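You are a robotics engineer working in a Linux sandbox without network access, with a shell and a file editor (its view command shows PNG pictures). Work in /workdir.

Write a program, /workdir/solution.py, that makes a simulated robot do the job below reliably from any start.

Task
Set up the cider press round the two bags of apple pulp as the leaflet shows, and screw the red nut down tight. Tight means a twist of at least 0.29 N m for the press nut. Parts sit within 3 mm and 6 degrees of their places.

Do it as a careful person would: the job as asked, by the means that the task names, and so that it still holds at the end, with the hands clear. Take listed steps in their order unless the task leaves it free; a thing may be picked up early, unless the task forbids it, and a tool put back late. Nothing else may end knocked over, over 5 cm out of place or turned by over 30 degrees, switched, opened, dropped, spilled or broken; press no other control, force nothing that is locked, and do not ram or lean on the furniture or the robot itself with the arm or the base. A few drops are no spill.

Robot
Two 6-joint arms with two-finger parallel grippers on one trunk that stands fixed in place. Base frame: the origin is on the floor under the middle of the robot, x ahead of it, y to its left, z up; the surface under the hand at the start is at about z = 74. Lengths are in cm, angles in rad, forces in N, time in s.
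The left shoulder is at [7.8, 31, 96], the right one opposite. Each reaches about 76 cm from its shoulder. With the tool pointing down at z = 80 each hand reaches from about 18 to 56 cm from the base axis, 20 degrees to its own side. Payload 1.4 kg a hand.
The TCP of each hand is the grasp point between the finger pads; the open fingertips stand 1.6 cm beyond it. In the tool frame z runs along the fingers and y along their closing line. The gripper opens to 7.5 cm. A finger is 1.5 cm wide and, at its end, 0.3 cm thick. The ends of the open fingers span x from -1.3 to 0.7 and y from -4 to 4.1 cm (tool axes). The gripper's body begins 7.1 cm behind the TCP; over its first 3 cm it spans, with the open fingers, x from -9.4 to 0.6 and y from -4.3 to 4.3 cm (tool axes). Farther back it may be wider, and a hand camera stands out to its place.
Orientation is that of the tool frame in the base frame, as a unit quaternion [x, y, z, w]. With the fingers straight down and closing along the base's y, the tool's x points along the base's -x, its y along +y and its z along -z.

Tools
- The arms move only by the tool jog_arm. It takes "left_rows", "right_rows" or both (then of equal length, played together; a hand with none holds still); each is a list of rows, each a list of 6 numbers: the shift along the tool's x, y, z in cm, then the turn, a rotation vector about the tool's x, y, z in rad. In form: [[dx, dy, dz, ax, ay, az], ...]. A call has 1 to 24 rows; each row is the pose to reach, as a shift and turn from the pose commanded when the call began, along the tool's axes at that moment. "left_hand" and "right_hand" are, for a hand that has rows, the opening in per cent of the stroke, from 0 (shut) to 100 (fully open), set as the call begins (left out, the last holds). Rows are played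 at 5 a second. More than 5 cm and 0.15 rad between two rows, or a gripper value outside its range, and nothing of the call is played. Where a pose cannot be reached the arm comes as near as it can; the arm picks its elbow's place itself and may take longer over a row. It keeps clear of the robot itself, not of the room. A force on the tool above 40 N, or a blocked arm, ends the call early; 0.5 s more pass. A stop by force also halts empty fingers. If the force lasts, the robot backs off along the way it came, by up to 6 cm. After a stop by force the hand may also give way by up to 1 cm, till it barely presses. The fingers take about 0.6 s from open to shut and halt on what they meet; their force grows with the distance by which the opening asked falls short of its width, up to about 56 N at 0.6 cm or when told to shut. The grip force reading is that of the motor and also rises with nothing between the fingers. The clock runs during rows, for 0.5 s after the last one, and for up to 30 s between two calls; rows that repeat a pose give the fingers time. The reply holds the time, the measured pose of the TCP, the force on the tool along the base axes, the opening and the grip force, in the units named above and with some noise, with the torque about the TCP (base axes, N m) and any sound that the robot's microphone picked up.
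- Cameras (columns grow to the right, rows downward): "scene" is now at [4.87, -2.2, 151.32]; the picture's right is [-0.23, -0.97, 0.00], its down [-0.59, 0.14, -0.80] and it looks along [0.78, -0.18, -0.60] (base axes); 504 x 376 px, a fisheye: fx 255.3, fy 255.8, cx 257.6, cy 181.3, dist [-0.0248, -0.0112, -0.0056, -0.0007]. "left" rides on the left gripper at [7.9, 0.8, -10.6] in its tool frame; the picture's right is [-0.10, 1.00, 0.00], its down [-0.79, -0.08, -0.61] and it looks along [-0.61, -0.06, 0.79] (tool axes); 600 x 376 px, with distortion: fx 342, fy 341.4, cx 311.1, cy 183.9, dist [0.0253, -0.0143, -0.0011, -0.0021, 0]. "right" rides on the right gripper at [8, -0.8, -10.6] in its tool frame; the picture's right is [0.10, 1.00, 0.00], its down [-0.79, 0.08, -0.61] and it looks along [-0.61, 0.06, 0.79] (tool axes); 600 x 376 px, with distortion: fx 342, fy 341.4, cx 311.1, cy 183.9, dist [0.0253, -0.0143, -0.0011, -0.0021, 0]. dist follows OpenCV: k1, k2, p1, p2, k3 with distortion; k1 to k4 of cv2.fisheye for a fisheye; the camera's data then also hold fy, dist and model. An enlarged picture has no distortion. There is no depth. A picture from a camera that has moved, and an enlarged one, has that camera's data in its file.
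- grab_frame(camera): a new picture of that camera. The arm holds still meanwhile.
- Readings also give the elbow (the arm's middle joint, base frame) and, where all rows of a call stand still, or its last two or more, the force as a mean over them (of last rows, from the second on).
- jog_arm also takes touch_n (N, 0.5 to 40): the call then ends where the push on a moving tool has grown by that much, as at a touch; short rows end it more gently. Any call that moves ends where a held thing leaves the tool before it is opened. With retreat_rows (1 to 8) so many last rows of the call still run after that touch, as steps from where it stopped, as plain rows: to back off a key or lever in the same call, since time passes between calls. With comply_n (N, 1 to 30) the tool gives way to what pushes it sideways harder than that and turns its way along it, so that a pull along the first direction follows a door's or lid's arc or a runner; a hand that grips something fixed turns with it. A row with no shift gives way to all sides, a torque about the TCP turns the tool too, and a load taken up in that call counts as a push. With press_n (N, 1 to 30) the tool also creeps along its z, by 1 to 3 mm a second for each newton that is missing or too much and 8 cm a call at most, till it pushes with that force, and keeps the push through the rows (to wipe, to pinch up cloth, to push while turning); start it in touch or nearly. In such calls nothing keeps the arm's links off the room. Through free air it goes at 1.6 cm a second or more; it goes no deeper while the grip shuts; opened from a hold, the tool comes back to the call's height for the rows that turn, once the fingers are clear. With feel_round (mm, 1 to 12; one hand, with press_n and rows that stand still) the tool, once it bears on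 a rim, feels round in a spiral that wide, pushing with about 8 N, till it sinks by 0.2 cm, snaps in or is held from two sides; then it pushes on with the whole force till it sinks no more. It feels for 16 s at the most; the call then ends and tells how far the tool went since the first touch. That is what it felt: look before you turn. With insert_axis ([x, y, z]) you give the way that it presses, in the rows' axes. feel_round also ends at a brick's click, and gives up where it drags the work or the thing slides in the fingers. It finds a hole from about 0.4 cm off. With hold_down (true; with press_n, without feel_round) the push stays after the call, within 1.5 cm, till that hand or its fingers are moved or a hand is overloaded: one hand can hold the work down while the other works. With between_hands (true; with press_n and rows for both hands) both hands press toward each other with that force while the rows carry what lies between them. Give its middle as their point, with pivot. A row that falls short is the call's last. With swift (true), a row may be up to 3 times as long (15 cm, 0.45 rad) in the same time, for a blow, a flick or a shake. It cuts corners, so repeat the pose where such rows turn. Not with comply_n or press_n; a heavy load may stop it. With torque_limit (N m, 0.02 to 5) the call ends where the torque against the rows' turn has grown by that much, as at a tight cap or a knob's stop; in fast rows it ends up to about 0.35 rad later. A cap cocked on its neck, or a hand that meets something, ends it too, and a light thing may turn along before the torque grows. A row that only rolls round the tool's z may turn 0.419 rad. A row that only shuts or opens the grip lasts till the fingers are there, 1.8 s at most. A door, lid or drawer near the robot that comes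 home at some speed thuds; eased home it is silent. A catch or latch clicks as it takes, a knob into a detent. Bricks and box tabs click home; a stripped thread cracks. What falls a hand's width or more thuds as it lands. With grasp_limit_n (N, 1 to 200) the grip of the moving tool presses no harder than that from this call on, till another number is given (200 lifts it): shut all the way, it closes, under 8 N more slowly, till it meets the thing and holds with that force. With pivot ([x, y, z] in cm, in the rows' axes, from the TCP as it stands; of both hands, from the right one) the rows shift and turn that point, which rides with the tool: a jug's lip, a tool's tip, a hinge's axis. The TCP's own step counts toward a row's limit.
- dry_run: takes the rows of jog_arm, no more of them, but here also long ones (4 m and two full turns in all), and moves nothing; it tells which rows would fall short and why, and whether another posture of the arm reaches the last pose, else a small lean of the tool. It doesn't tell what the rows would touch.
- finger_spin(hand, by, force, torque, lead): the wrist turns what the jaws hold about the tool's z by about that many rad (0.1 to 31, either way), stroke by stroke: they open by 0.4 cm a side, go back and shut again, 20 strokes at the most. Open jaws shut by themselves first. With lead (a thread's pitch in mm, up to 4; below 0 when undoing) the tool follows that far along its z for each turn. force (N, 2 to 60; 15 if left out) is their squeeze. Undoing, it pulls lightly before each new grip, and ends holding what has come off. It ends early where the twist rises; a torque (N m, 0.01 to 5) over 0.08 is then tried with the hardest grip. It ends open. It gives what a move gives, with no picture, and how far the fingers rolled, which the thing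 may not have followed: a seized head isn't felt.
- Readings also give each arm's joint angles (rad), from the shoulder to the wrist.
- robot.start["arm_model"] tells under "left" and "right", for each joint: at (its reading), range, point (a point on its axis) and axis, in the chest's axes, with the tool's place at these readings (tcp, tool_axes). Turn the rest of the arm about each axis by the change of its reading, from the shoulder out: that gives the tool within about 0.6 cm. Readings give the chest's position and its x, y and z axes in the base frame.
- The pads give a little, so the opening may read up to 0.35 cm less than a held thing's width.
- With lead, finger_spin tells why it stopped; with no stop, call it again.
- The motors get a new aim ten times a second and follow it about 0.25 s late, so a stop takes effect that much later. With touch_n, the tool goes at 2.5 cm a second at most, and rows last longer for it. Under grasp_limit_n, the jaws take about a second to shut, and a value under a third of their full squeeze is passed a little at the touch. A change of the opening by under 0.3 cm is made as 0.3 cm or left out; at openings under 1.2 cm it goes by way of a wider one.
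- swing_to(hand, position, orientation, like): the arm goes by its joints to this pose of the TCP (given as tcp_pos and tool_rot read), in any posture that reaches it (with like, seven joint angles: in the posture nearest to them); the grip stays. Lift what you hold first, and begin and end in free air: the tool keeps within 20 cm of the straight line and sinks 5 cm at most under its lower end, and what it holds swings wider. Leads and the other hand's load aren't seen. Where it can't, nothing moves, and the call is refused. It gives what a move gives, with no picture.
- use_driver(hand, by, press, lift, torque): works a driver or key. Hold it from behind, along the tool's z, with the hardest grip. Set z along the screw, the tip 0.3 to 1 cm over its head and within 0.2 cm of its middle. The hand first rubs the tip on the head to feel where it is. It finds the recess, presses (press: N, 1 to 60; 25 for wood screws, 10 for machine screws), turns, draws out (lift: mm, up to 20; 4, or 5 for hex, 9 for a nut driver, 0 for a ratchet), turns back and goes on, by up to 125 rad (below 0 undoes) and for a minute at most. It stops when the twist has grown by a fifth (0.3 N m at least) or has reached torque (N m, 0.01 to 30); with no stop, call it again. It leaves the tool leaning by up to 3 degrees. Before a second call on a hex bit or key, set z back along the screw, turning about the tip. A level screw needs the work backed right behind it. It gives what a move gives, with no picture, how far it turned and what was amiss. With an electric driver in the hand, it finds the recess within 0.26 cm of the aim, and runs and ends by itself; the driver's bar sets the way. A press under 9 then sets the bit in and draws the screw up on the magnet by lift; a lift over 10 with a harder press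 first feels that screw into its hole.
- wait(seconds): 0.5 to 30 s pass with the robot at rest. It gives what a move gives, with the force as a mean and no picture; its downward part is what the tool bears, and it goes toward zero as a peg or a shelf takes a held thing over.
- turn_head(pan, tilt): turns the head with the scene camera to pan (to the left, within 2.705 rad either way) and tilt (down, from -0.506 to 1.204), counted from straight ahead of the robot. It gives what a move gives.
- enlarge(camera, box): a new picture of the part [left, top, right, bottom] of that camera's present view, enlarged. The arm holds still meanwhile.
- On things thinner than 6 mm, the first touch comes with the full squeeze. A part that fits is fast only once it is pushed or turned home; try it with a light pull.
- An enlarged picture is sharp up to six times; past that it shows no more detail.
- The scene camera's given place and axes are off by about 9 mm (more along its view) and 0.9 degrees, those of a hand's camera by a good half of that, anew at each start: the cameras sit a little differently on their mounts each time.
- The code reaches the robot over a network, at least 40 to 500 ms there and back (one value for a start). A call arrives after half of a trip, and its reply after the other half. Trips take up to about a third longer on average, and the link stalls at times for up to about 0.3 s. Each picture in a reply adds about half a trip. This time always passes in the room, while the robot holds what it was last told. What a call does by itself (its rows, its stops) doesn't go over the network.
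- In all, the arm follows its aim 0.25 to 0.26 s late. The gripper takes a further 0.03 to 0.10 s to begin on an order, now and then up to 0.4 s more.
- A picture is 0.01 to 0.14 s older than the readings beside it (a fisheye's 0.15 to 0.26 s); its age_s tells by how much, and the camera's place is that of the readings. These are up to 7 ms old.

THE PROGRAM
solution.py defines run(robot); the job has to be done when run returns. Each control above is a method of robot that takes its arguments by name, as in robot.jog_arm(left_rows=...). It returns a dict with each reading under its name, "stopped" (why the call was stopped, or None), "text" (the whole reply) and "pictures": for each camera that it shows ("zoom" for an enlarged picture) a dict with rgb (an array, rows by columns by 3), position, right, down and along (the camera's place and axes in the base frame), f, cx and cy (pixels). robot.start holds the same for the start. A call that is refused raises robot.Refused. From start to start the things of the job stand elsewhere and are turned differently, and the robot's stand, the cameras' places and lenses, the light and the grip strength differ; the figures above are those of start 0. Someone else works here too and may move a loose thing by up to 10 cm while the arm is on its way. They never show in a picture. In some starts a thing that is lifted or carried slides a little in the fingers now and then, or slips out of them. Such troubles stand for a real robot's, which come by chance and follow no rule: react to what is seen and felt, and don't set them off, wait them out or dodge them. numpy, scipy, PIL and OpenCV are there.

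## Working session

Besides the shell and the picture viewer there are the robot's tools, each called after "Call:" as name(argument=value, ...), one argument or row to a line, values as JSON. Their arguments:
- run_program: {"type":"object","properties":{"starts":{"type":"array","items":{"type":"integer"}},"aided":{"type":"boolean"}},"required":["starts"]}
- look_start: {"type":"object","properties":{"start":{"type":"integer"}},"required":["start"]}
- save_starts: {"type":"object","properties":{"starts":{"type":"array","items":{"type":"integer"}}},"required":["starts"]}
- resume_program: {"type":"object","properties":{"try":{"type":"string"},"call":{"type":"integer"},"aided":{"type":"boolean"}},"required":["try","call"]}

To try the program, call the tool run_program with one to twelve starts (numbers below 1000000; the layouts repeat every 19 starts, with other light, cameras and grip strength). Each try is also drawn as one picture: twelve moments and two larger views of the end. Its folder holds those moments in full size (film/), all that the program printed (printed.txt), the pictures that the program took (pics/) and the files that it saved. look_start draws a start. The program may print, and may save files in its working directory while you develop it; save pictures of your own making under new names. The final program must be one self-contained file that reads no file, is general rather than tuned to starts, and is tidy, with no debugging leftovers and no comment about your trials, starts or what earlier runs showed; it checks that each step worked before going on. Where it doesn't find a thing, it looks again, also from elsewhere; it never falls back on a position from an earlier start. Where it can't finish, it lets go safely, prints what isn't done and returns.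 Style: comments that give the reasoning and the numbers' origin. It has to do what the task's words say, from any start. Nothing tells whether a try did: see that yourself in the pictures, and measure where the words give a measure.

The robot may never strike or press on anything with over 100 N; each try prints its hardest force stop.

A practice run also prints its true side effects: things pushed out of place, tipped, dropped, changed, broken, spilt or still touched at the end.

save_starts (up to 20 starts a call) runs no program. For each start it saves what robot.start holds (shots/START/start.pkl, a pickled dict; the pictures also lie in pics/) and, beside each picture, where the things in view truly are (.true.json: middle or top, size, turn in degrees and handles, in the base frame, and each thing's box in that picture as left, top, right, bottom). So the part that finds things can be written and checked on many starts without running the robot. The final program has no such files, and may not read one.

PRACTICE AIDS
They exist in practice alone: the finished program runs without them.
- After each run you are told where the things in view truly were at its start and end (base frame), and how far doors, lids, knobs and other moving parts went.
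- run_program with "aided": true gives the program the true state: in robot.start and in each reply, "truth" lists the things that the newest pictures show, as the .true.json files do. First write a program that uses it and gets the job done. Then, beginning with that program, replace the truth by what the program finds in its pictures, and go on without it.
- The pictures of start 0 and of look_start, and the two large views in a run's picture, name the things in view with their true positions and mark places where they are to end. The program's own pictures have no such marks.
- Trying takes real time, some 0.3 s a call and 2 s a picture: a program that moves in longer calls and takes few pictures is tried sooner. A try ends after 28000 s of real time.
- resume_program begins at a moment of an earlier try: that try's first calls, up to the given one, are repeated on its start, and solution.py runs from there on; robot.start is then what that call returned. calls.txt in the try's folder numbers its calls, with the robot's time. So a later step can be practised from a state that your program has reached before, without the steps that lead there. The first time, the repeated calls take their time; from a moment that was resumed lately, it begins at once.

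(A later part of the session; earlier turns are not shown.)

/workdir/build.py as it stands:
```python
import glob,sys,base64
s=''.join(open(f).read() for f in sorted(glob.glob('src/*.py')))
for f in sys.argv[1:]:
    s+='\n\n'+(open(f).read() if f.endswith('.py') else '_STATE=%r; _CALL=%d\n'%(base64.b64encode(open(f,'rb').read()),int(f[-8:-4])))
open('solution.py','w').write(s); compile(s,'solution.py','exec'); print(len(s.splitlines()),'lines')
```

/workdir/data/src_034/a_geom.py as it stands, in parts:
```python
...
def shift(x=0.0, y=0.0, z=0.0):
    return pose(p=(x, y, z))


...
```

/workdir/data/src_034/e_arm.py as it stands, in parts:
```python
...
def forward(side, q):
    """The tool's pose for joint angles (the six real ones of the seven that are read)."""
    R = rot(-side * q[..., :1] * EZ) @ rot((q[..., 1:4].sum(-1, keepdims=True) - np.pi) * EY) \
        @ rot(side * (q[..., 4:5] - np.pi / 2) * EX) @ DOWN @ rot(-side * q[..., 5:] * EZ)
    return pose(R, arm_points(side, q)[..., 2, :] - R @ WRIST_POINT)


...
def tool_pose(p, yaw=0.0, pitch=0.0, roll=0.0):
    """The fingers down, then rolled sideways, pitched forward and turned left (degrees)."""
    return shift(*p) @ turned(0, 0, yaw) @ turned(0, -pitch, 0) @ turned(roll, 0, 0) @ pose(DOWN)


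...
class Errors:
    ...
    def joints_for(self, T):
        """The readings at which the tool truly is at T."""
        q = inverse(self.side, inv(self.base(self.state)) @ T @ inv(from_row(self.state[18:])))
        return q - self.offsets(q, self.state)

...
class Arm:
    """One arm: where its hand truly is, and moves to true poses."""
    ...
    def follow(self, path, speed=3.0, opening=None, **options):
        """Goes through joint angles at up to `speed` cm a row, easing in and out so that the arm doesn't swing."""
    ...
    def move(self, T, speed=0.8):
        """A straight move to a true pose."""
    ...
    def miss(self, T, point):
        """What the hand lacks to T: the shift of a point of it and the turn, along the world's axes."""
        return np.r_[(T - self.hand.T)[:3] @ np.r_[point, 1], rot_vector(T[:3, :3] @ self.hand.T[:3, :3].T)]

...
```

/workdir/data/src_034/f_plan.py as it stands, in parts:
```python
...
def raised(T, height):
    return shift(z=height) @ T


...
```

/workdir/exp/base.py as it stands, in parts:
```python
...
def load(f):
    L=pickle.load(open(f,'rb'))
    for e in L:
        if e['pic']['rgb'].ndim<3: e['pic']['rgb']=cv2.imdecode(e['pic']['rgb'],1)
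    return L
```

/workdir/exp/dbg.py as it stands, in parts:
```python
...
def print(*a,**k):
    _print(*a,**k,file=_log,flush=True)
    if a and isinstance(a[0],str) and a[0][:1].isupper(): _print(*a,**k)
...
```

View /workdir/pics/m.png

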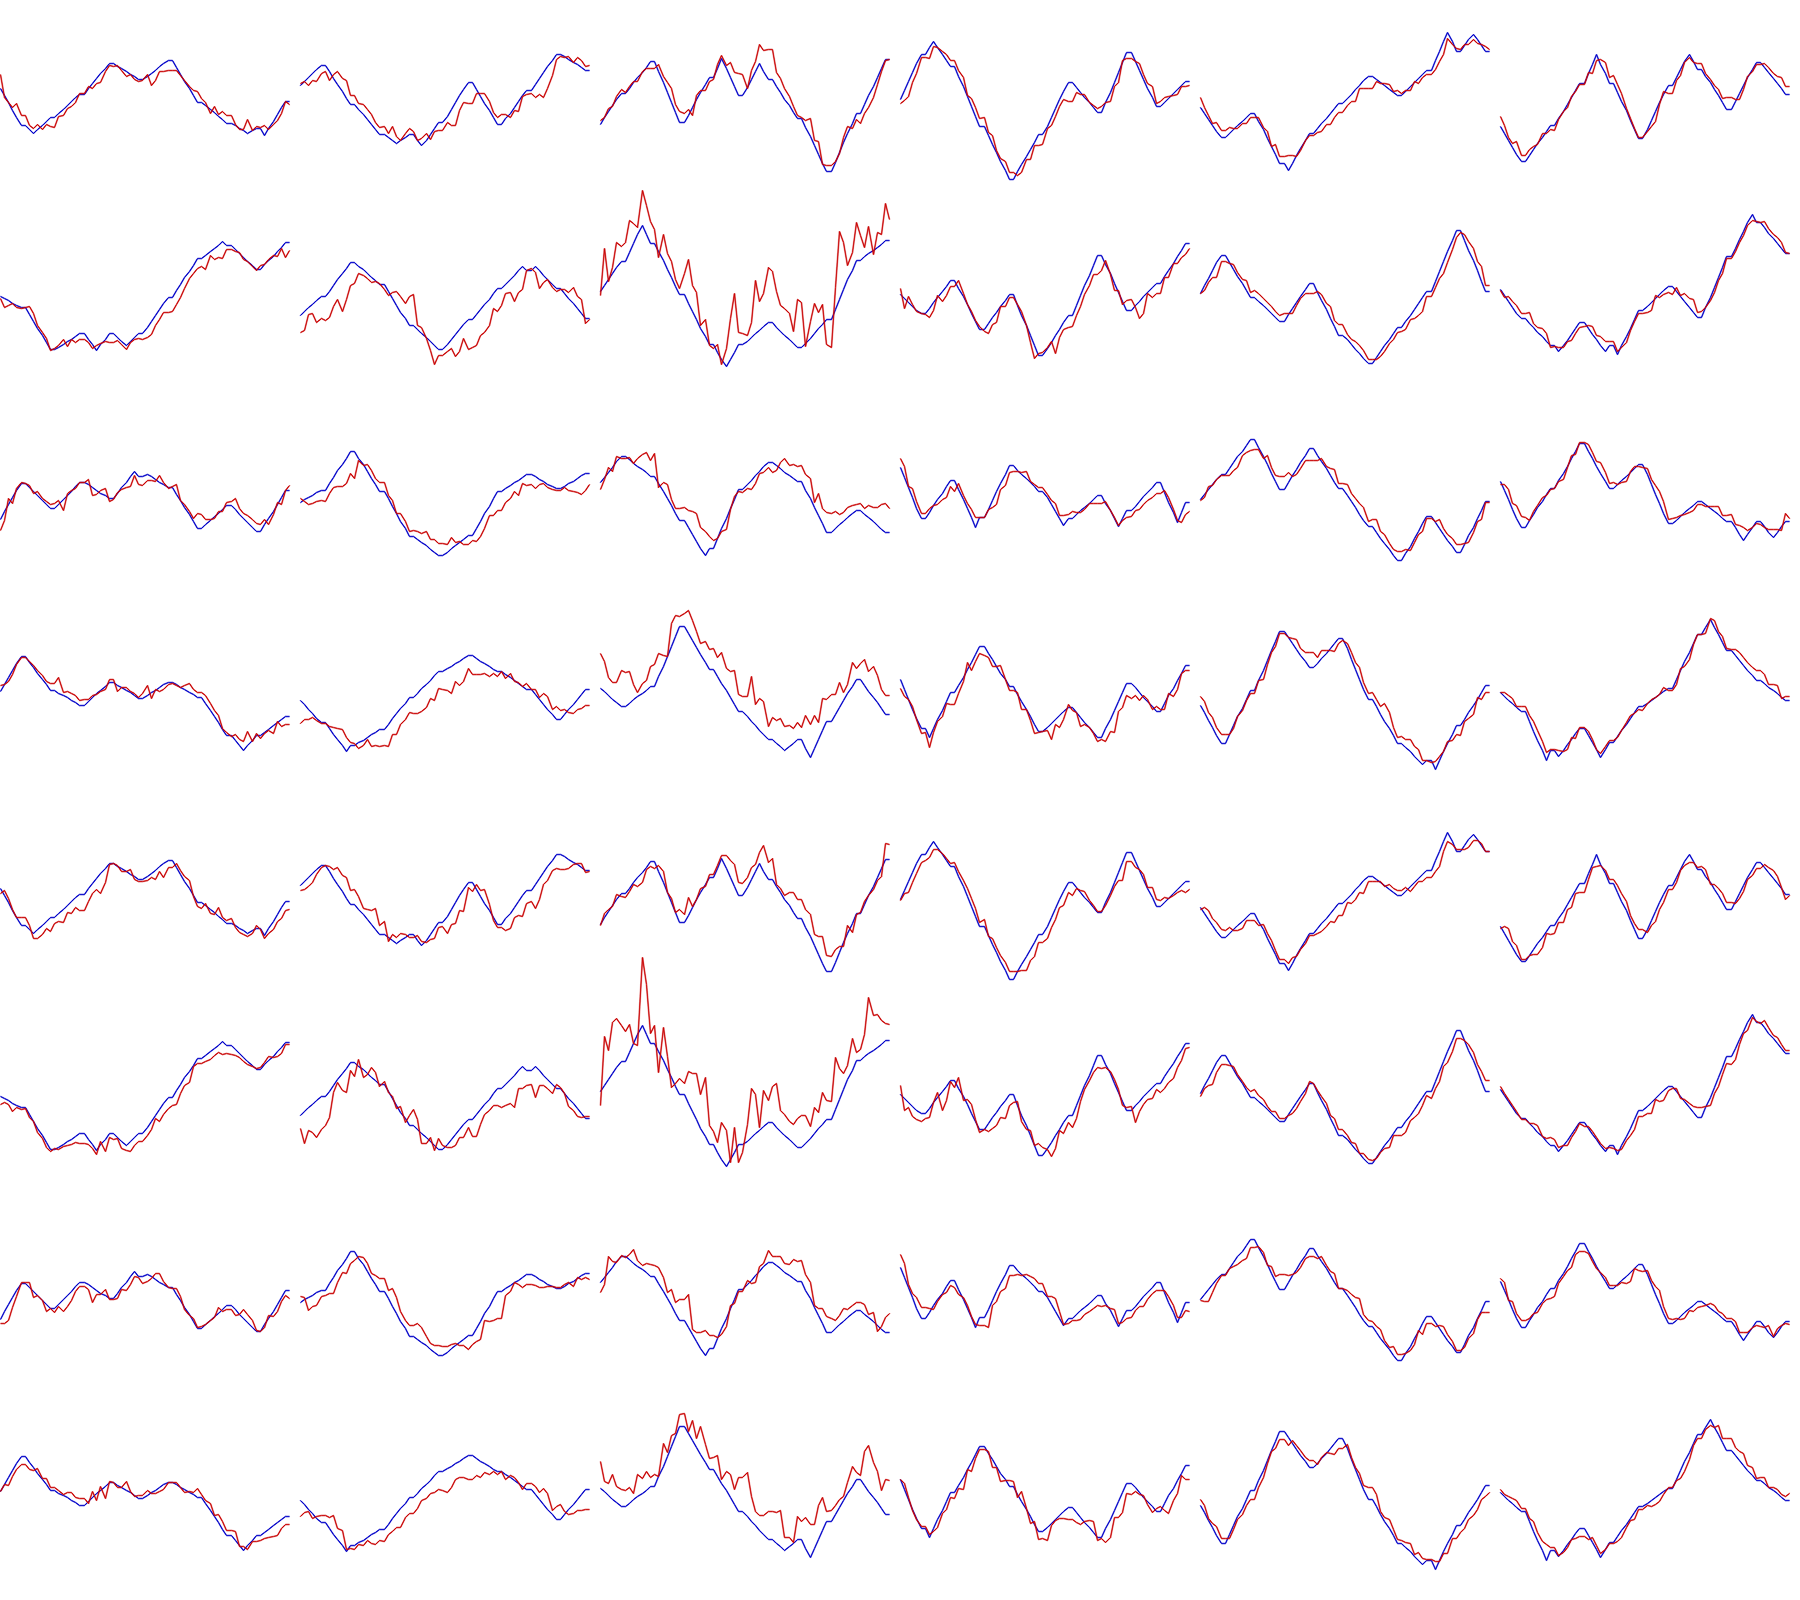

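```bash
cd /workdir && python3 - <<'E'
import pickle,numpy as np,glob
for f in sorted(glob.glob('src/*.py')): exec(open(f).read())
np.set_printoptions(precision=2,suppress=True,linewidth=190)
for n in (76,113):
    for seq in pickle.load(open(f'data/fr{n}.pkl','rb')):
        c,q,t,j=(np.array([s[k] for s in seq]) for k in range(4))
        T=forward(-1,q); C=forward(-1,c)
        k=np.arange(6,70,7)
        print(n,'repeat dq',((q[k]-q[k-1]).std(0)*1e3),'dj',((j[k]-j[k-1]).std(0)*1e3),'q-j',(q-j).std(0)*1e3,'dpos',(T[k,:3,3]-T[k-1,:3,3]).std(0),'lag',(T-C)[:,:3,3].std(0))
seq=pickle.load(open('data/fr76.pkl','rb'))[1]
for s in seq[20:42]: print((s[0]-seq[0][0])*1e3,(s[1]-seq[0][0])*1e3,(s[3]-seq[0][0])*1e3,(forward(-1,s[1])-forward(-1,s[0]))[:3,3])
E
```

```text
76 repeat dq [0.82 0.63 0.62 0.66 0.85 0.56] dj [0.8  0.6  0.6  1.2  1.08 1.14] q-j [0.85 1.13 1.18 0.9  0.96 1.01] dpos [0.02 0.01 0.01] lag [0.11 0.09 0.1 ]
76 repeat dq [0.83 1.13 3.17 2.09 1.19 0.83] dj [0.64 1.08 1.1  1.55 0.81 0.9 ] q-j [0.66 1.48 2.65 1.99 0.89 1.02] dpos [0.05 0.03 0.04] lag [0.08 0.13 0.22]
76 repeat dq [0.71 1.05 1.24 1.5  0.43 1.29] dj [1.28 0.   0.   0.   0.6  0.9 ] q-j [0.92 0.97 1.18 1.09 0.92 1.08] dpos [0.01 0.02 0.01] lag [0.1  0.1  0.11]
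76 repeat dq [0.97 1.16 1.53 1.75 0.99 0.52] dj [0.9  0.75 0.   0.7  0.8  0.94] q-j [0.57 1.07 1.79 1.67 1.15 1.06] dpos [0.01 0.03 0.03] lag [0.07 0.12 0.19]
113 repeat dq [1.09 0.9  0.96 1.21 0.1  0.82] dj [1.17 0.64 0.8  0.92 0.6  0.7 ] q-j [0.74 0.98 1.08 1.07 0.9  1.09] dpos [0.02 0.03 0.01] lag [0.12 0.11 0.1 ]
113 repeat dq [0.53 1.89 2.65 2.7  0.92 0.82] dj [0.83 0.6  0.   1.66 0.89 0.6 ] q-j [0.7  1.68 2.72 2.04 0.88 1.09] dpos [0.03 0.02 0.02] lag [0.08 0.11 0.18]
113 repeat dq [0.8  0.78 0.88 1.02 0.14 0.57] dj [0.94 0.6  0.3  1.08 0.89 0.3 ] q-j [0.68 0.98 1.03 1.02 1.   1.05] dpos [0.01 0.02 0.01] lag [0.1  0.09 0.12]
113 repeat dq [0.73 0.44 0.83 0.71 1.66 0.59] dj [1.02 0.3  0.   0.64 1.5  0.6 ] q-j [0.75 0.79 1.49 1.4  1.13 0.97] dpos [0.01 0.04 0.01] lag [0.08 0.12 0.19]
[-14.57  11.97  -1.19 -26.93 -21.66 -25.62] [-16.72  10.16   7.02 -28.81 -15.53 -28.89] [-17.52  11.64   3.08 -26.15 -16.74 -27.37] [-0.15 -0.21 -0.1 ]
[-16.7    9.31  -4.42 -22.49 -16.75 -30.08] [-17.92   7.81  12.48 -29.92 -15.25 -27.92] [-17.52   7.64  12.08 -29.15 -14.74 -29.37] [-0.22 -0.06 -0.32]
[-18.83   6.65  -7.65 -18.04 -11.84 -34.54] [-20.39   8.87   2.66 -23.13 -15.54 -28.39] [-20.52   7.64   3.08 -23.15 -14.74 -29.37] [-0.15  0.03 -0.34]
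[-20.96   3.98 -10.89 -13.6   -6.93 -39.  ] [-19.27   9.19  -0.23 -21.39  -9.64 -35.46] [-18.52   7.64   2.08 -23.15  -9.74 -34.37] [-0.11  0.14 -0.48]
[-18.83   1.32 -14.12  -9.15  -2.02 -43.46] [-18.36   7.47 -13.14  -9.6   -3.98 -36.57] [-18.52   7.64 -11.92  -9.15  -3.74 -38.37] [-0.07  0.09 -0.29]
[-16.7   -1.34 -17.36  -4.71   2.89 -47.92] [-17.72   4.56 -10.85  -9.55  -0.04 -39.94] [-18.52   4.64 -10.92  -9.15  -0.74 -39.37] [-0.09  0.04 -0.41]
[-14.57  -4.01 -20.59  -0.27   7.8  -43.46] [-18.09   7.32 -20.7   -2.47  -0.05 -40.32] [-18.52   4.64 -15.92  -5.15  -0.74 -41.37] [-0.04 -0.01 -0.5 ]
[-14.57  -4.01 -20.59  -0.27   7.8  -43.46] [-18.08   7.98 -21.91  -1.91  -0.05 -40.31] [-18.52   4.64 -15.92  -5.15  -0.74 -41.37] [-0.03 -0.01 -0.5 ]
[-16.13  -5.56 -23.41  -8.11   1.07 -50.29] [-17.26  -3.97 -20.49  -7.83   1.5  -47.73] [-17.52  -2.36 -24.92  -5.15   3.26 -46.37] [-0.09 -0.04 -0.13]
[-17.69  -7.12 -26.22 -15.95  -5.67 -43.46] [-18.85  -4.64 -28.34 -13.12  -0.55 -45.13] [-18.52  -2.36 -32.92 -10.15  -2.74 -45.37] [-0.04 -0.14 -0.05]
[-19.25  -8.68 -29.04 -23.79 -12.41 -36.63] [-20.69  -8.8  -22.13 -24.19  -7.88 -40.83] [-20.52  -9.36 -20.92 -24.15  -7.74 -41.37] [-0.15 -0.15 -0.15]
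[-17.69 -10.24 -26.22 -31.63 -19.15 -29.8 ] [-17.96 -13.56 -10.22 -37.03 -10.39 -32.05] [-18.52 -11.36 -13.92 -33.15 -10.74 -31.37] [-0.22 -0.16 -0.22]
[-16.13 -11.79 -23.41 -39.47 -25.89 -22.97] [-16.85 -18.91  -0.55 -49.93 -21.41 -24.57] [-17.52 -18.36  -1.92 -49.15 -21.74 -25.37] [-0.23 -0.1  -0.23]
[-14.57 -13.35 -20.59 -47.32 -32.62 -16.13] [-16.52 -15.6  -15.78 -45.74 -24.22 -18.08] [-17.52 -18.36 -10.92 -49.15 -23.74 -17.37] [-0.14 -0.23 -0.  ]
[-14.57 -13.35 -20.59 -47.32 -32.62 -16.13] [-16.72 -15.55 -16.27 -45.3  -24.24 -18.29] [-17.52 -18.36 -10.92 -49.15 -23.74 -17.37] [-0.14 -0.24  0.01]
[-12.22 -11.4  -19.18 -42.18 -36.22 -12.99] [-16.07 -14.04 -17.13 -40.95 -31.59 -17.42] [-15.52 -13.36 -17.92 -40.15 -31.74 -17.37] [-0.07 -0.27  0.07]
[ -9.87  -9.45 -17.76 -37.04 -39.81  -9.85] [-14.98 -12.89 -11.83 -36.73 -36.16 -16.32] [-13.52 -13.36 -10.92 -36.15 -35.74 -17.37] [-0.13 -0.32  0.02]
[ -7.52  -7.5  -16.34 -31.91 -43.4   -6.71] [-11.5  -15.95   4.56 -46.03 -37.17  -4.72] [-11.52 -16.36   3.08 -45.15 -37.74  -6.37] [-0.1  -0.27 -0.14]
[ -5.17  -5.55 -14.93 -26.77 -46.99  -3.56] [ -9.08 -14.04  -3.77 -33.17 -40.37  -6.31] [ -8.52 -13.36  -6.92 -31.15 -40.74  -4.37] [-0.05 -0.3   0.1 ]
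[ -2.83  -3.6  -13.51 -21.64 -50.58  -0.42] [ -6.38  -8.91  -0.62 -26.93 -44.51  -3.79] [ -6.52 -13.36   5.08 -31.15 -44.74  -1.37] [-0.14 -0.27 -0.07]
[ -0.48  -1.65 -12.1  -16.5  -54.18   2.72] [ -6.29 -13.16   9.27 -25.7  -51.7   -1.74] [ -6.52 -13.36   9.08 -24.15 -51.74  -1.37] [-0.2  -0.31 -0.  ]
[ -0.48  -1.65 -12.1  -16.5  -54.18   2.72] [ -6.12 -12.57   7.79 -24.77 -51.72  -3.56] [ -4.52 -13.36   9.08 -24.15 -51.74  -1.37] [-0.19 -0.31  0.01]
```

```bash
cd /workdir && cat > exp/e41.py <<'E'
import pickle
def run(robot):
    arm=Arm(robot,'right'); L=[]; rng=np.random.default_rng(int(robot.start['right_tcp_pos'][0]*100)); point=np.array([0,0,5.])
    arm.follow([arm.errors.joints_for(tool_pose((34,-28,97)))])
    for p,yaw,pitch in (((49,-32,88),10,0),((36,-32,88),80,0),((52,-32,89),20,24),((38,-30,89),-10,12)):
        for rep in range(2):
            for gain,turn in ((1,0),(0.6,0),(0.35,0),(0.6,0.6),(1,1)):
                T=tool_pose(np.add(p,rng.normal(size=3)*0.5),yaw,pitch); arm.trim[:]=0
                arm.follow([arm.errors.joints_for(raised(T,2)@shift(*rng.normal(size=3)*0.5))]); arm.move(T,0.5); seq=[arm.miss(T,point)]
                for k in range(9):
                    m=arm.miss(T,point); turn_=turn*m[3:]
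                    arm.trim+=np.r_[gain*m[:3]-np.cross(turn_,T[:3,:3]@point),turn_]
                    arm.follow([arm.errors.joints_for(T)],0.4); seq.append(arm.miss(T,point))
                L.append((p,gain,turn,np.array(seq)))
    pickle.dump(L,open('fr.pkl','wb')); print('ok')
E
python3 build.py exp/e41.py
```

```text
2652 lines
```

Call:
run_program(
  starts=[76,22],
)

```text
start 76: the program ran to its end; ended at 586 s after 441 calls; force stops 0; side effects: none; picture: runs/037_start76/film.png
truly, at the start (base frame, cm): press pan middle [51.5, -9.8, 83.8], turned -87.0 degrees; oak stave middle [48.7, 15.8, 78.9], turned -80.0 degrees; oak stave middle [38.9, 22.2, 78.9], turned 156.0 degrees; oak stave middle [50.9, 21.5, 78.9], turned -156.0 degrees; oak stave middle [44.1, 19.5, 78.9], turned 100.0 degrees; oak stave middle [69.3, 1.9, 78.5], turned -50.0 degrees; oak stave middle [40.5, 11.0, 78.9], turned -90.0 degrees; oak stave middle [46.5, 11.0, 78.9], turned -90.0 degrees; oak stave middle [52.5, 11.0, 78.9], turned -90.0 degrees; oak stave middle [58.5, 11.0, 78.9], turned -90.0 degrees; oak stave middle [64.5, 11.0, 78.9], turned -90.0 degrees; basket hoop middle [59.3, -42.5, 75.3], turned -90.0 degrees; pulp bag middle [60.1, 29.7, 77.6], turned 14.0 degrees; half board middle [46.6, -45.2, 76.1], turned -90.0 degrees; press block middle [39.5, -31.0, 75.9], turned 0.0 degrees; pulp bag middle [45.0, 28.0, 77.6], turned 0.0 degrees
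truly, at the end (base frame, cm): press pan middle [51.5, -9.8, 83.8], turned -87.0 degrees; oak stave middle [48.7, 15.8, 78.9], turned -80.0 degrees; oak stave middle [38.9, 22.2, 78.9], turned 156.0 degrees; oak stave middle [50.9, 21.5, 78.9], turned -156.0 degrees; oak stave middle [44.1, 19.5, 78.9], turned 100.0 degrees; oak stave middle [69.3, 1.9, 78.5], turned -50.0 degrees; oak stave middle [40.5, 11.0, 78.9], turned -90.0 degrees; oak stave middle [46.5, 11.0, 78.9], turned -90.0 degrees; oak stave middle [52.5, 11.0, 78.9], turned -90.0 degrees; oak stave middle [58.5, 11.0, 78.9], turned -90.0 degrees; oak stave middle [64.5, 11.0, 78.9], turned -90.0 degrees; basket hoop middle [59.3, -42.5, 75.3], turned -90.0 degrees; pulp bag middle [60.1, 29.7, 77.6], turned 14.0 degrees; half board middle [46.6, -45.2, 76.1], turned -90.0 degrees; press block middle [39.5, -31.0, 75.9], turned 0.0 degrees; pulp bag middle [45.0, 28.0, 77.6], turned 0.0 degrees
ok

start 22: the program ran to its end; ended at 506 s after 441 calls; force stops 0; side effects: none; picture: runs/037_start22/film.png
truly, at the start (base frame, cm): press pan middle [56.7, 0.0, 83.8], turned -94.0 degrees; oak stave middle [44.4, 25.4, 78.9], turned -15.0 degrees; oak stave middle [40.6, 37.7, 78.9], turned 47.0 degrees; oak stave middle [38.1, 30.6, 78.9], turned 68.0 degrees; oak stave middle [58.5, 28.0, 78.9], turned -90.0 degrees; oak stave middle [64.5, 28.0, 78.9], turned -90.0 degrees; oak stave middle [43.5, 20.2, 78.9], turned -91.0 degrees; oak stave middle [46.5, 21.0, 78.9], turned -90.0 degrees; oak stave middle [54.8, 20.8, 78.9], turned 110.0 degrees; oak stave middle [49.5, 19.5, 78.9], turned -70.0 degrees; oak stave middle [71.0, 15.3, 78.5], turned -177.0 degrees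; basket hoop middle [59.3, -32.5, 75.3], turned -90.0 degrees; pulp bag middle [61.5, 34.4, 77.6], turned 174.0 degrees; half board middle [46.6, -35.2, 76.1], turned -90.0 degrees; press block middle [39.5, -21.0, 75.9], turned 0.0 degrees; pulp bag middle [51.3, 41.7, 77.6], turned -5.0 degrees
truly, at the end (base frame, cm): press pan middle [56.7, 0.0, 83.8], turned -94.0 degrees; oak stave middle [44.4, 25.4, 78.9], turned -15.0 degrees; oak stave middle [40.6, 37.7, 78.9], turned 47.0 degrees; oak stave middle [38.1, 30.6, 78.9], turned 68.0 degrees; oak stave middle [58.5, 28.0, 78.9], turned -90.0 degrees; oak stave middle [64.5, 28.0, 78.9], turned -90.0 degrees; oak stave middle [43.5, 20.2, 78.9], turned -91.0 degrees; oak stave middle [46.5, 21.0, 78.9], turned -90.0 degrees; oak stave middle [54.8, 20.8, 78.9], turned 110.0 degrees; oak stave middle [49.5, 19.5, 78.9], turned -70.0 degrees; oak stave middle [71.0, 15.3, 78.5], turned -177.0 degrees; basket hoop middle [59.3, -32.5, 75.3], turned -90.0 degrees; pulp bag middle [61.5, 34.4, 77.6], turned 174.0 degrees; half board middle [46.6, -35.2, 76.1], turned -90.0 degrees; press block middle [39.5, -21.0, 75.9], turned 0.0 degrees; pulp bag middle [51.3, 41.7, 77.6], turned -5.0 degrees
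ok
```

```bash
cd /workdir && python3 - <<'E'
import pickle,numpy as np
np.set_printoptions(precision=3,suppress=True,linewidth=190)
L=[x for n in (76,22) for x in pickle.load(open(f'runs/037_start{n}/fr.pkl','rb'))]
for g in ((1,0),(0.6,0),(0.35,0),(0.6,0.6),(1,1)):
    S=np.array([x[3] for x in L if x[1:3]==g]); lat=np.hypot(S[...,0],S[...,1])
    print(g,'lat',np.sqrt((lat**2).mean(0)),'z',np.sqrt((S[...,2]**2).mean(0))[[0,2,5,9]],'rot',np.sqrt((S[...,3:]**2).sum(-1).mean(0))[[0,2,5,9]])
    for w,grow,zw in ((0.05,0,0.5),(0.04,0.01,0.3),(0.05,0.01,0.3)):
        e=np.linalg.norm(S[...,:3]*[1,1,zw],axis=-1); ok=e<w+grow*np.arange(10); ok[:,-1]=1; k=ok.argmax(1); f=lat[np.arange(len(k)),k]
        print('    ',w,grow,'tries %.1f'%k.mean(),'final rms %.3f max %.3f'%(np.sqrt((f**2).mean()),f.max()))
E
```

```text
(1, 0) lat [0.128 0.104 0.097 0.089 0.06  0.08  0.075 0.072 0.094 0.153] z [0.278 0.12  0.055 0.145] rot [0.007 0.007 0.006 0.008]
     0.05 0 tries 4.6 final rms 0.050 max 0.147
     0.04 0.01 tries 3.0 final rms 0.041 max 0.088
     0.05 0.01 tries 2.7 final rms 0.049 max 0.088
(0.6, 0) lat [0.159 0.094 0.074 0.073 0.095 0.087 0.076 0.086 0.105 0.087] z [0.271 0.072 0.084 0.049] rot [0.006 0.005 0.006 0.005]
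     0.05 0 tries 6.1 final rms 0.079 max 0.169
     0.04 0.01 tries 3.3 final rms 0.048 max 0.071
     0.05 0.01 tries 2.4 final rms 0.050 max 0.076
(0.35, 0) lat [0.155 0.117 0.11  0.089 0.077 0.056 0.059 0.075 0.079 0.077] z [0.258 0.096 0.053 0.056] rot [0.006 0.006 0.006 0.005]
     0.05 0 tries 6.5 final rms 0.052 max 0.110
     0.04 0.01 tries 3.8 final rms 0.052 max 0.084
     0.05 0.01 tries 3.4 final rms 0.056 max 0.085
(0.6, 0.6) lat [0.142 0.13  0.092 0.078 0.075 0.121 0.095 0.1   0.084 0.086] z [0.231 0.072 0.125 0.069] rot [0.006 0.004 0.005 0.005]
     0.05 0 tries 6.1 final rms 0.054 max 0.124
     0.04 0.01 tries 3.2 final rms 0.057 max 0.115
     0.05 0.01 tries 2.8 final rms 0.055 max 0.104
(1, 1) lat [0.154 0.127 0.131 0.074 0.095 0.099 0.118 0.151 0.116 0.112] z [0.242 0.12  0.116 0.098] rot [0.007 0.005 0.004 0.004]
     0.05 0 tries 6.2 final rms 0.078 max 0.233
     0.04 0.01 tries 3.1 final rms 0.052 max 0.089
     0.05 0.01 tries 2.9 final rms 0.053 max 0.088
```

```bash
cd /workdir && ls && wc -l src/* && diff -r src data/src_034 && echo same && cat build.py && cat exp/ed.py && cat exp/dbg.py
```

```text
build.py
data
dev.py
exp
mont.py
pics
runs
shots
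solution.py
src
start0
tab.py
   307 src/a_geom.py
   305 src/b_view.py
   248 src/c_parts.py
   397 src/d_survey.py
   307 src/e_arm.py
   327 src/f_plan.py
   269 src/g_bench.py
   319 src/h_work.py
   156 src/i_job.py
  2635 total
same
import glob,sys,base64
s=''.join(open(f).read() for f in sorted(glob.glob('src/*.py')))
for f in sys.argv[1:]:
    s+='\n\n'+(open(f).read() if f.endswith('.py') else '_STATE=%r; _CALL=%d\n'%(base64.b64encode(open(f,'rb').read()),int(f[-8:-4])))
open('solution.py','w').write(s); compile(s,'solution.py','exec'); print(len(s.splitlines()),'lines')
def sub(f,a,b,n=1):
    f='src/'+[x for x in __import__('os').listdir('src') if x.startswith(f)][0] if len(f)==1 else f
    s=open(f).read(); assert s.count(a)>=1,(f,a); open(f,'w').write(s.replace(a,b) if n==0 else s.replace(a,b,n))
def cut(f,a,b,new):
    f='src/'+[x for x in __import__('os').listdir('src') if x.startswith(f)][0] if len(f)==1 else f
    s=open(f).read(); i=s.index(a); j=s.index(b,i+1) if b else len(s); open(f,'w').write(s[:i]+new+s[j:])
import pickle, time, io, base64, zlib, traceback
np.set_printoptions(precision=2,suppress=True,linewidth=190)
_count=[0]; _calls=[0]; _log=open('log.txt','w'); _print=print
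def print(*a,**k):
    _print(*a,**k,file=_log,flush=True)
    if a and isinstance(a[0],str) and a[0][:1].isupper(): _print(*a,**k)
_said=set(); _true={}; _job=[None]; _tl=open('truth.txt','w')
def _truth(things):
    import json; _tl.write(json.dumps([_calls[0],things])+'\n'); _tl.flush()
    pan=[t for t in things if t['name']=='press pan']
    if not pan or not _job[0]: return
    P=inv(flat(*pan[0]['centre'][:2],74,rad(pan[0]['yaw'])))
    for i,step in enumerate(_job[0].steps):
        for j,p in enumerate(step):
            for t in things:
                if p.thing and p.kind.name.split()[-1] in t['name'] or (p.thing and p.kind is CROSS and 'pan' not in t['name'] and t['size'][0]>10):
                    d=(inv(p.T)@P@np.r_[t['centre'],1])[:3]-[0,0,0.9*(p.kind is BOARD)]
                    if np.linalg.norm(d[:2])<1.5 and abs(d[2])<1.2: _true[i,j,p.kind.name]=(d,t['tilt'],(t['yaw']-pan[0]['yaw']-np.degrees(yaw_of(p.T))+90)%180-90)
class _Robot:
    def __init__(s,r): s.r=r; s.start=r.start; s.Refused=r.Refused
    def __getattr__(s,n):
        f=getattr(s.r,n)
        def g(**k):
            _calls[0]+=1; r=f(**k)
            odd=[l for l in r['text'].splitlines() if not l.startswith(('left_','right_','chest','clock','head')) and 'joints allow' not in l]
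            key=''.join(c for c in ' '.join(odd) if c.isalpha())
            if r.get('stopped') or 'out of reach' in r['text'] or key not in _said: print('  !! call',_calls[0],n,str(odd)[:300]); _said.add(key)
            if r.get('truth'): _truth(r['truth'])
            return r
        return g
def _draw(view,outlines,s=1.5):
    im=cv2.resize(view.rgb,None,fx=s,fy=s,interpolation=cv2.INTER_CUBIC)
    for o in outlines:
        if not len(o.index): continue
        for uv,n,f in zip(o.uv,o.normals,o.found()):
            p=(uv+0.5)*s-0.5; t=np.array([n[1],-n[0]])*1.2
            cv2.line(im,tuple(np.int32((p-t)*16)),tuple(np.int32((p+t)*16)),(0,255,0) if f else (0,0,255),1,cv2.LINE_AA,4)
    return im
def _note(self,arm,views,focus,share,rest,means,cov):
    _count[0]+=1; bodies=[self.pan]+self.things+arm.parts
    cv2.imwrite('L%03d.jpg'%_count[0],np.hstack([_draw(view,[Outline(view,b,bodies+arm.bulk()*(view.camera is self.eye)) for b in bodies],564/view.size[1]) for view in views])[...,::-1],[1,85])
    k=[1,1,1,57.3,57.3,57.3]
    print('  L%d c%d t%.0f'%(_count[0],_calls[0],arm.reply['clock']),arm.name[0],'%.2f %.2f'%(share,rest),'hand',to_row(inv(means[arm.hand])@arm.hand.T)*k,*((focus.kind.name,to_row(inv(means[focus])@focus.T)*k,np.sqrt(np.diag(cov[focus]))[:3]) if focus else ()))
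Bench.note=_note
_survey=Bench.survey
def _s(self):
    t=time.process_time()
    try: _survey(self)
    finally:
        _count[0]+=1; b=[self.pan]+self.things
        if self.view: cv2.imwrite('L%03d.jpg'%_count[0],_draw(self.view,[Outline(self.view,x,b) for x in b],1)[...,::-1],[1,85])
        print('  L%d c%d survey %d things %.0fs'%(_count[0],_calls[0],len(self.things),time.process_time()-t),'pan',self.pan.T[:2,3],'%.1f'%np.degrees(yaw_of(self.pan.T)),'weak',[(x.kind.name,x.world[:3,3].round(),round(x.quality,2)) for x in self.things if x.quality<SURE])
Bench.survey=_s
def _wrap(name,show):
    f=globals()[name]
    def g(*a,**k):
        r=f(*a,**k); show(r,*a); return r
    globals()[name]=g
_wrap('lower',lambda r,arm,target,end,entry,w=():print('   lower -> %.2f (end %.2f entry %.2f)'%(r,end,entry),arm.miss(target,foot_of(arm))*[1,1,1,57,57,57],arm.force))
_wrap('grasp',lambda r,bench,thing,g:print('   gripped %.2f of %.2f'%(g.arm.width,g.widths[0]),'lean %.0f'%(180-np.degrees(tilt_of(g.arm.hand.T))),to_row(r@g.T[0])*[1,1,1,57,57,57]))
_wrap('put',lambda r,bench,arm,place:print('   rests',min((to_row(inv(place.world)@place.thing.world@t)*[1,1,1,57,57,57] for t in place.turns),key=lambda v:np.abs(v[3:]).sum())))
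def _names():
    d={id(v):k for k,v in globals().items() if isinstance(v,(type,Kind,Shape,Node))}
    d.update({id(v.shape):k+'.shape' for k,v in globals().items() if isinstance(v,Kind)})
    d.update({id(v):'FINGER_SHAPES[%d]'%k for k,v in FINGER_SHAPES.items()}); return d
def _dump(job):
    names=_names()
    class P(pickle.Pickler):
        def persistent_id(s,o): return 'robot' if isinstance(o,_Robot) else 'None' if isinstance(o,View) else names.get(id(o))
    f=io.BytesIO(); R=[a.reply for a in job.bench.arms]
    for a in job.bench.arms: a.reply={k:v for k,v in a.reply.items() if k!='pictures'}
    P(f).dump(job); open('state%04d.bin'%_calls[0],'wb').write(zlib.compress(f.getvalue()))
def _load(data,robot):
    class U(pickle.Unpickler):
        def persistent_load(s,n): return robot if n=='robot' else eval(n,globals())
    job=U(io.BytesIO(zlib.decompress(data))).load(); job.bench.changed=True; return job
_recover=Job.recover
def _r(self):
    if not any(a.held for a in self.bench.arms) or 1: _dump(self); print('== recover',_calls[0])
    return _recover(self)
Job.recover=_r
_persist=Job.persist
def _p(self,action,*a):
    _job[0]=self
    if not(a and (type(a[0]) is list or a[0].thing)):
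        _dump(self); print('== state',_calls[0],action.__name__,a and a[0].kind.name,'real %.0f cpu %.0f'%(time.time()-_t0,time.process_time()))
    return _persist(self,action,*a)
Job.persist=_p; _t0=time.time(); _run=run; _STATE=None; _Job=Job
def run(robot):
    global Job
    robot=_Robot(robot)
    if _STATE:
        job=_load(base64.b64decode(_STATE),robot); _calls[0]=_CALL; _Job.__new__=lambda c,*a:job if a else object.__new__(c); _Job.__init__=lambda s,r:None
    try: _run(robot)
    except Exception: print('Crash',traceback.format_exc())
    if _true:
        try:
            robot.grab_frame(camera='scene'); b=_job[0].bench; b.survey()
        except Exception as e: print('Late',e)
        for k,v in _true.items(): print('true',k,*v)
        print('Off:',' '.join('%s%.2f'%(k[2][:2],np.linalg.norm(v[0][:2]))+('/%d,%d'%(v[1],v[2]) if (v[1]>3 or abs(v[2])>3 and k[2] not in 'hoop washer nut') else '') for k,v in _true.items() if k[2]!='stave' or np.linalg.norm(v[0])>0.2))
    print('End calls',_calls[0],'real %.0f cpu %.0f'%(time.time()-_t0,time.process_time()))
```

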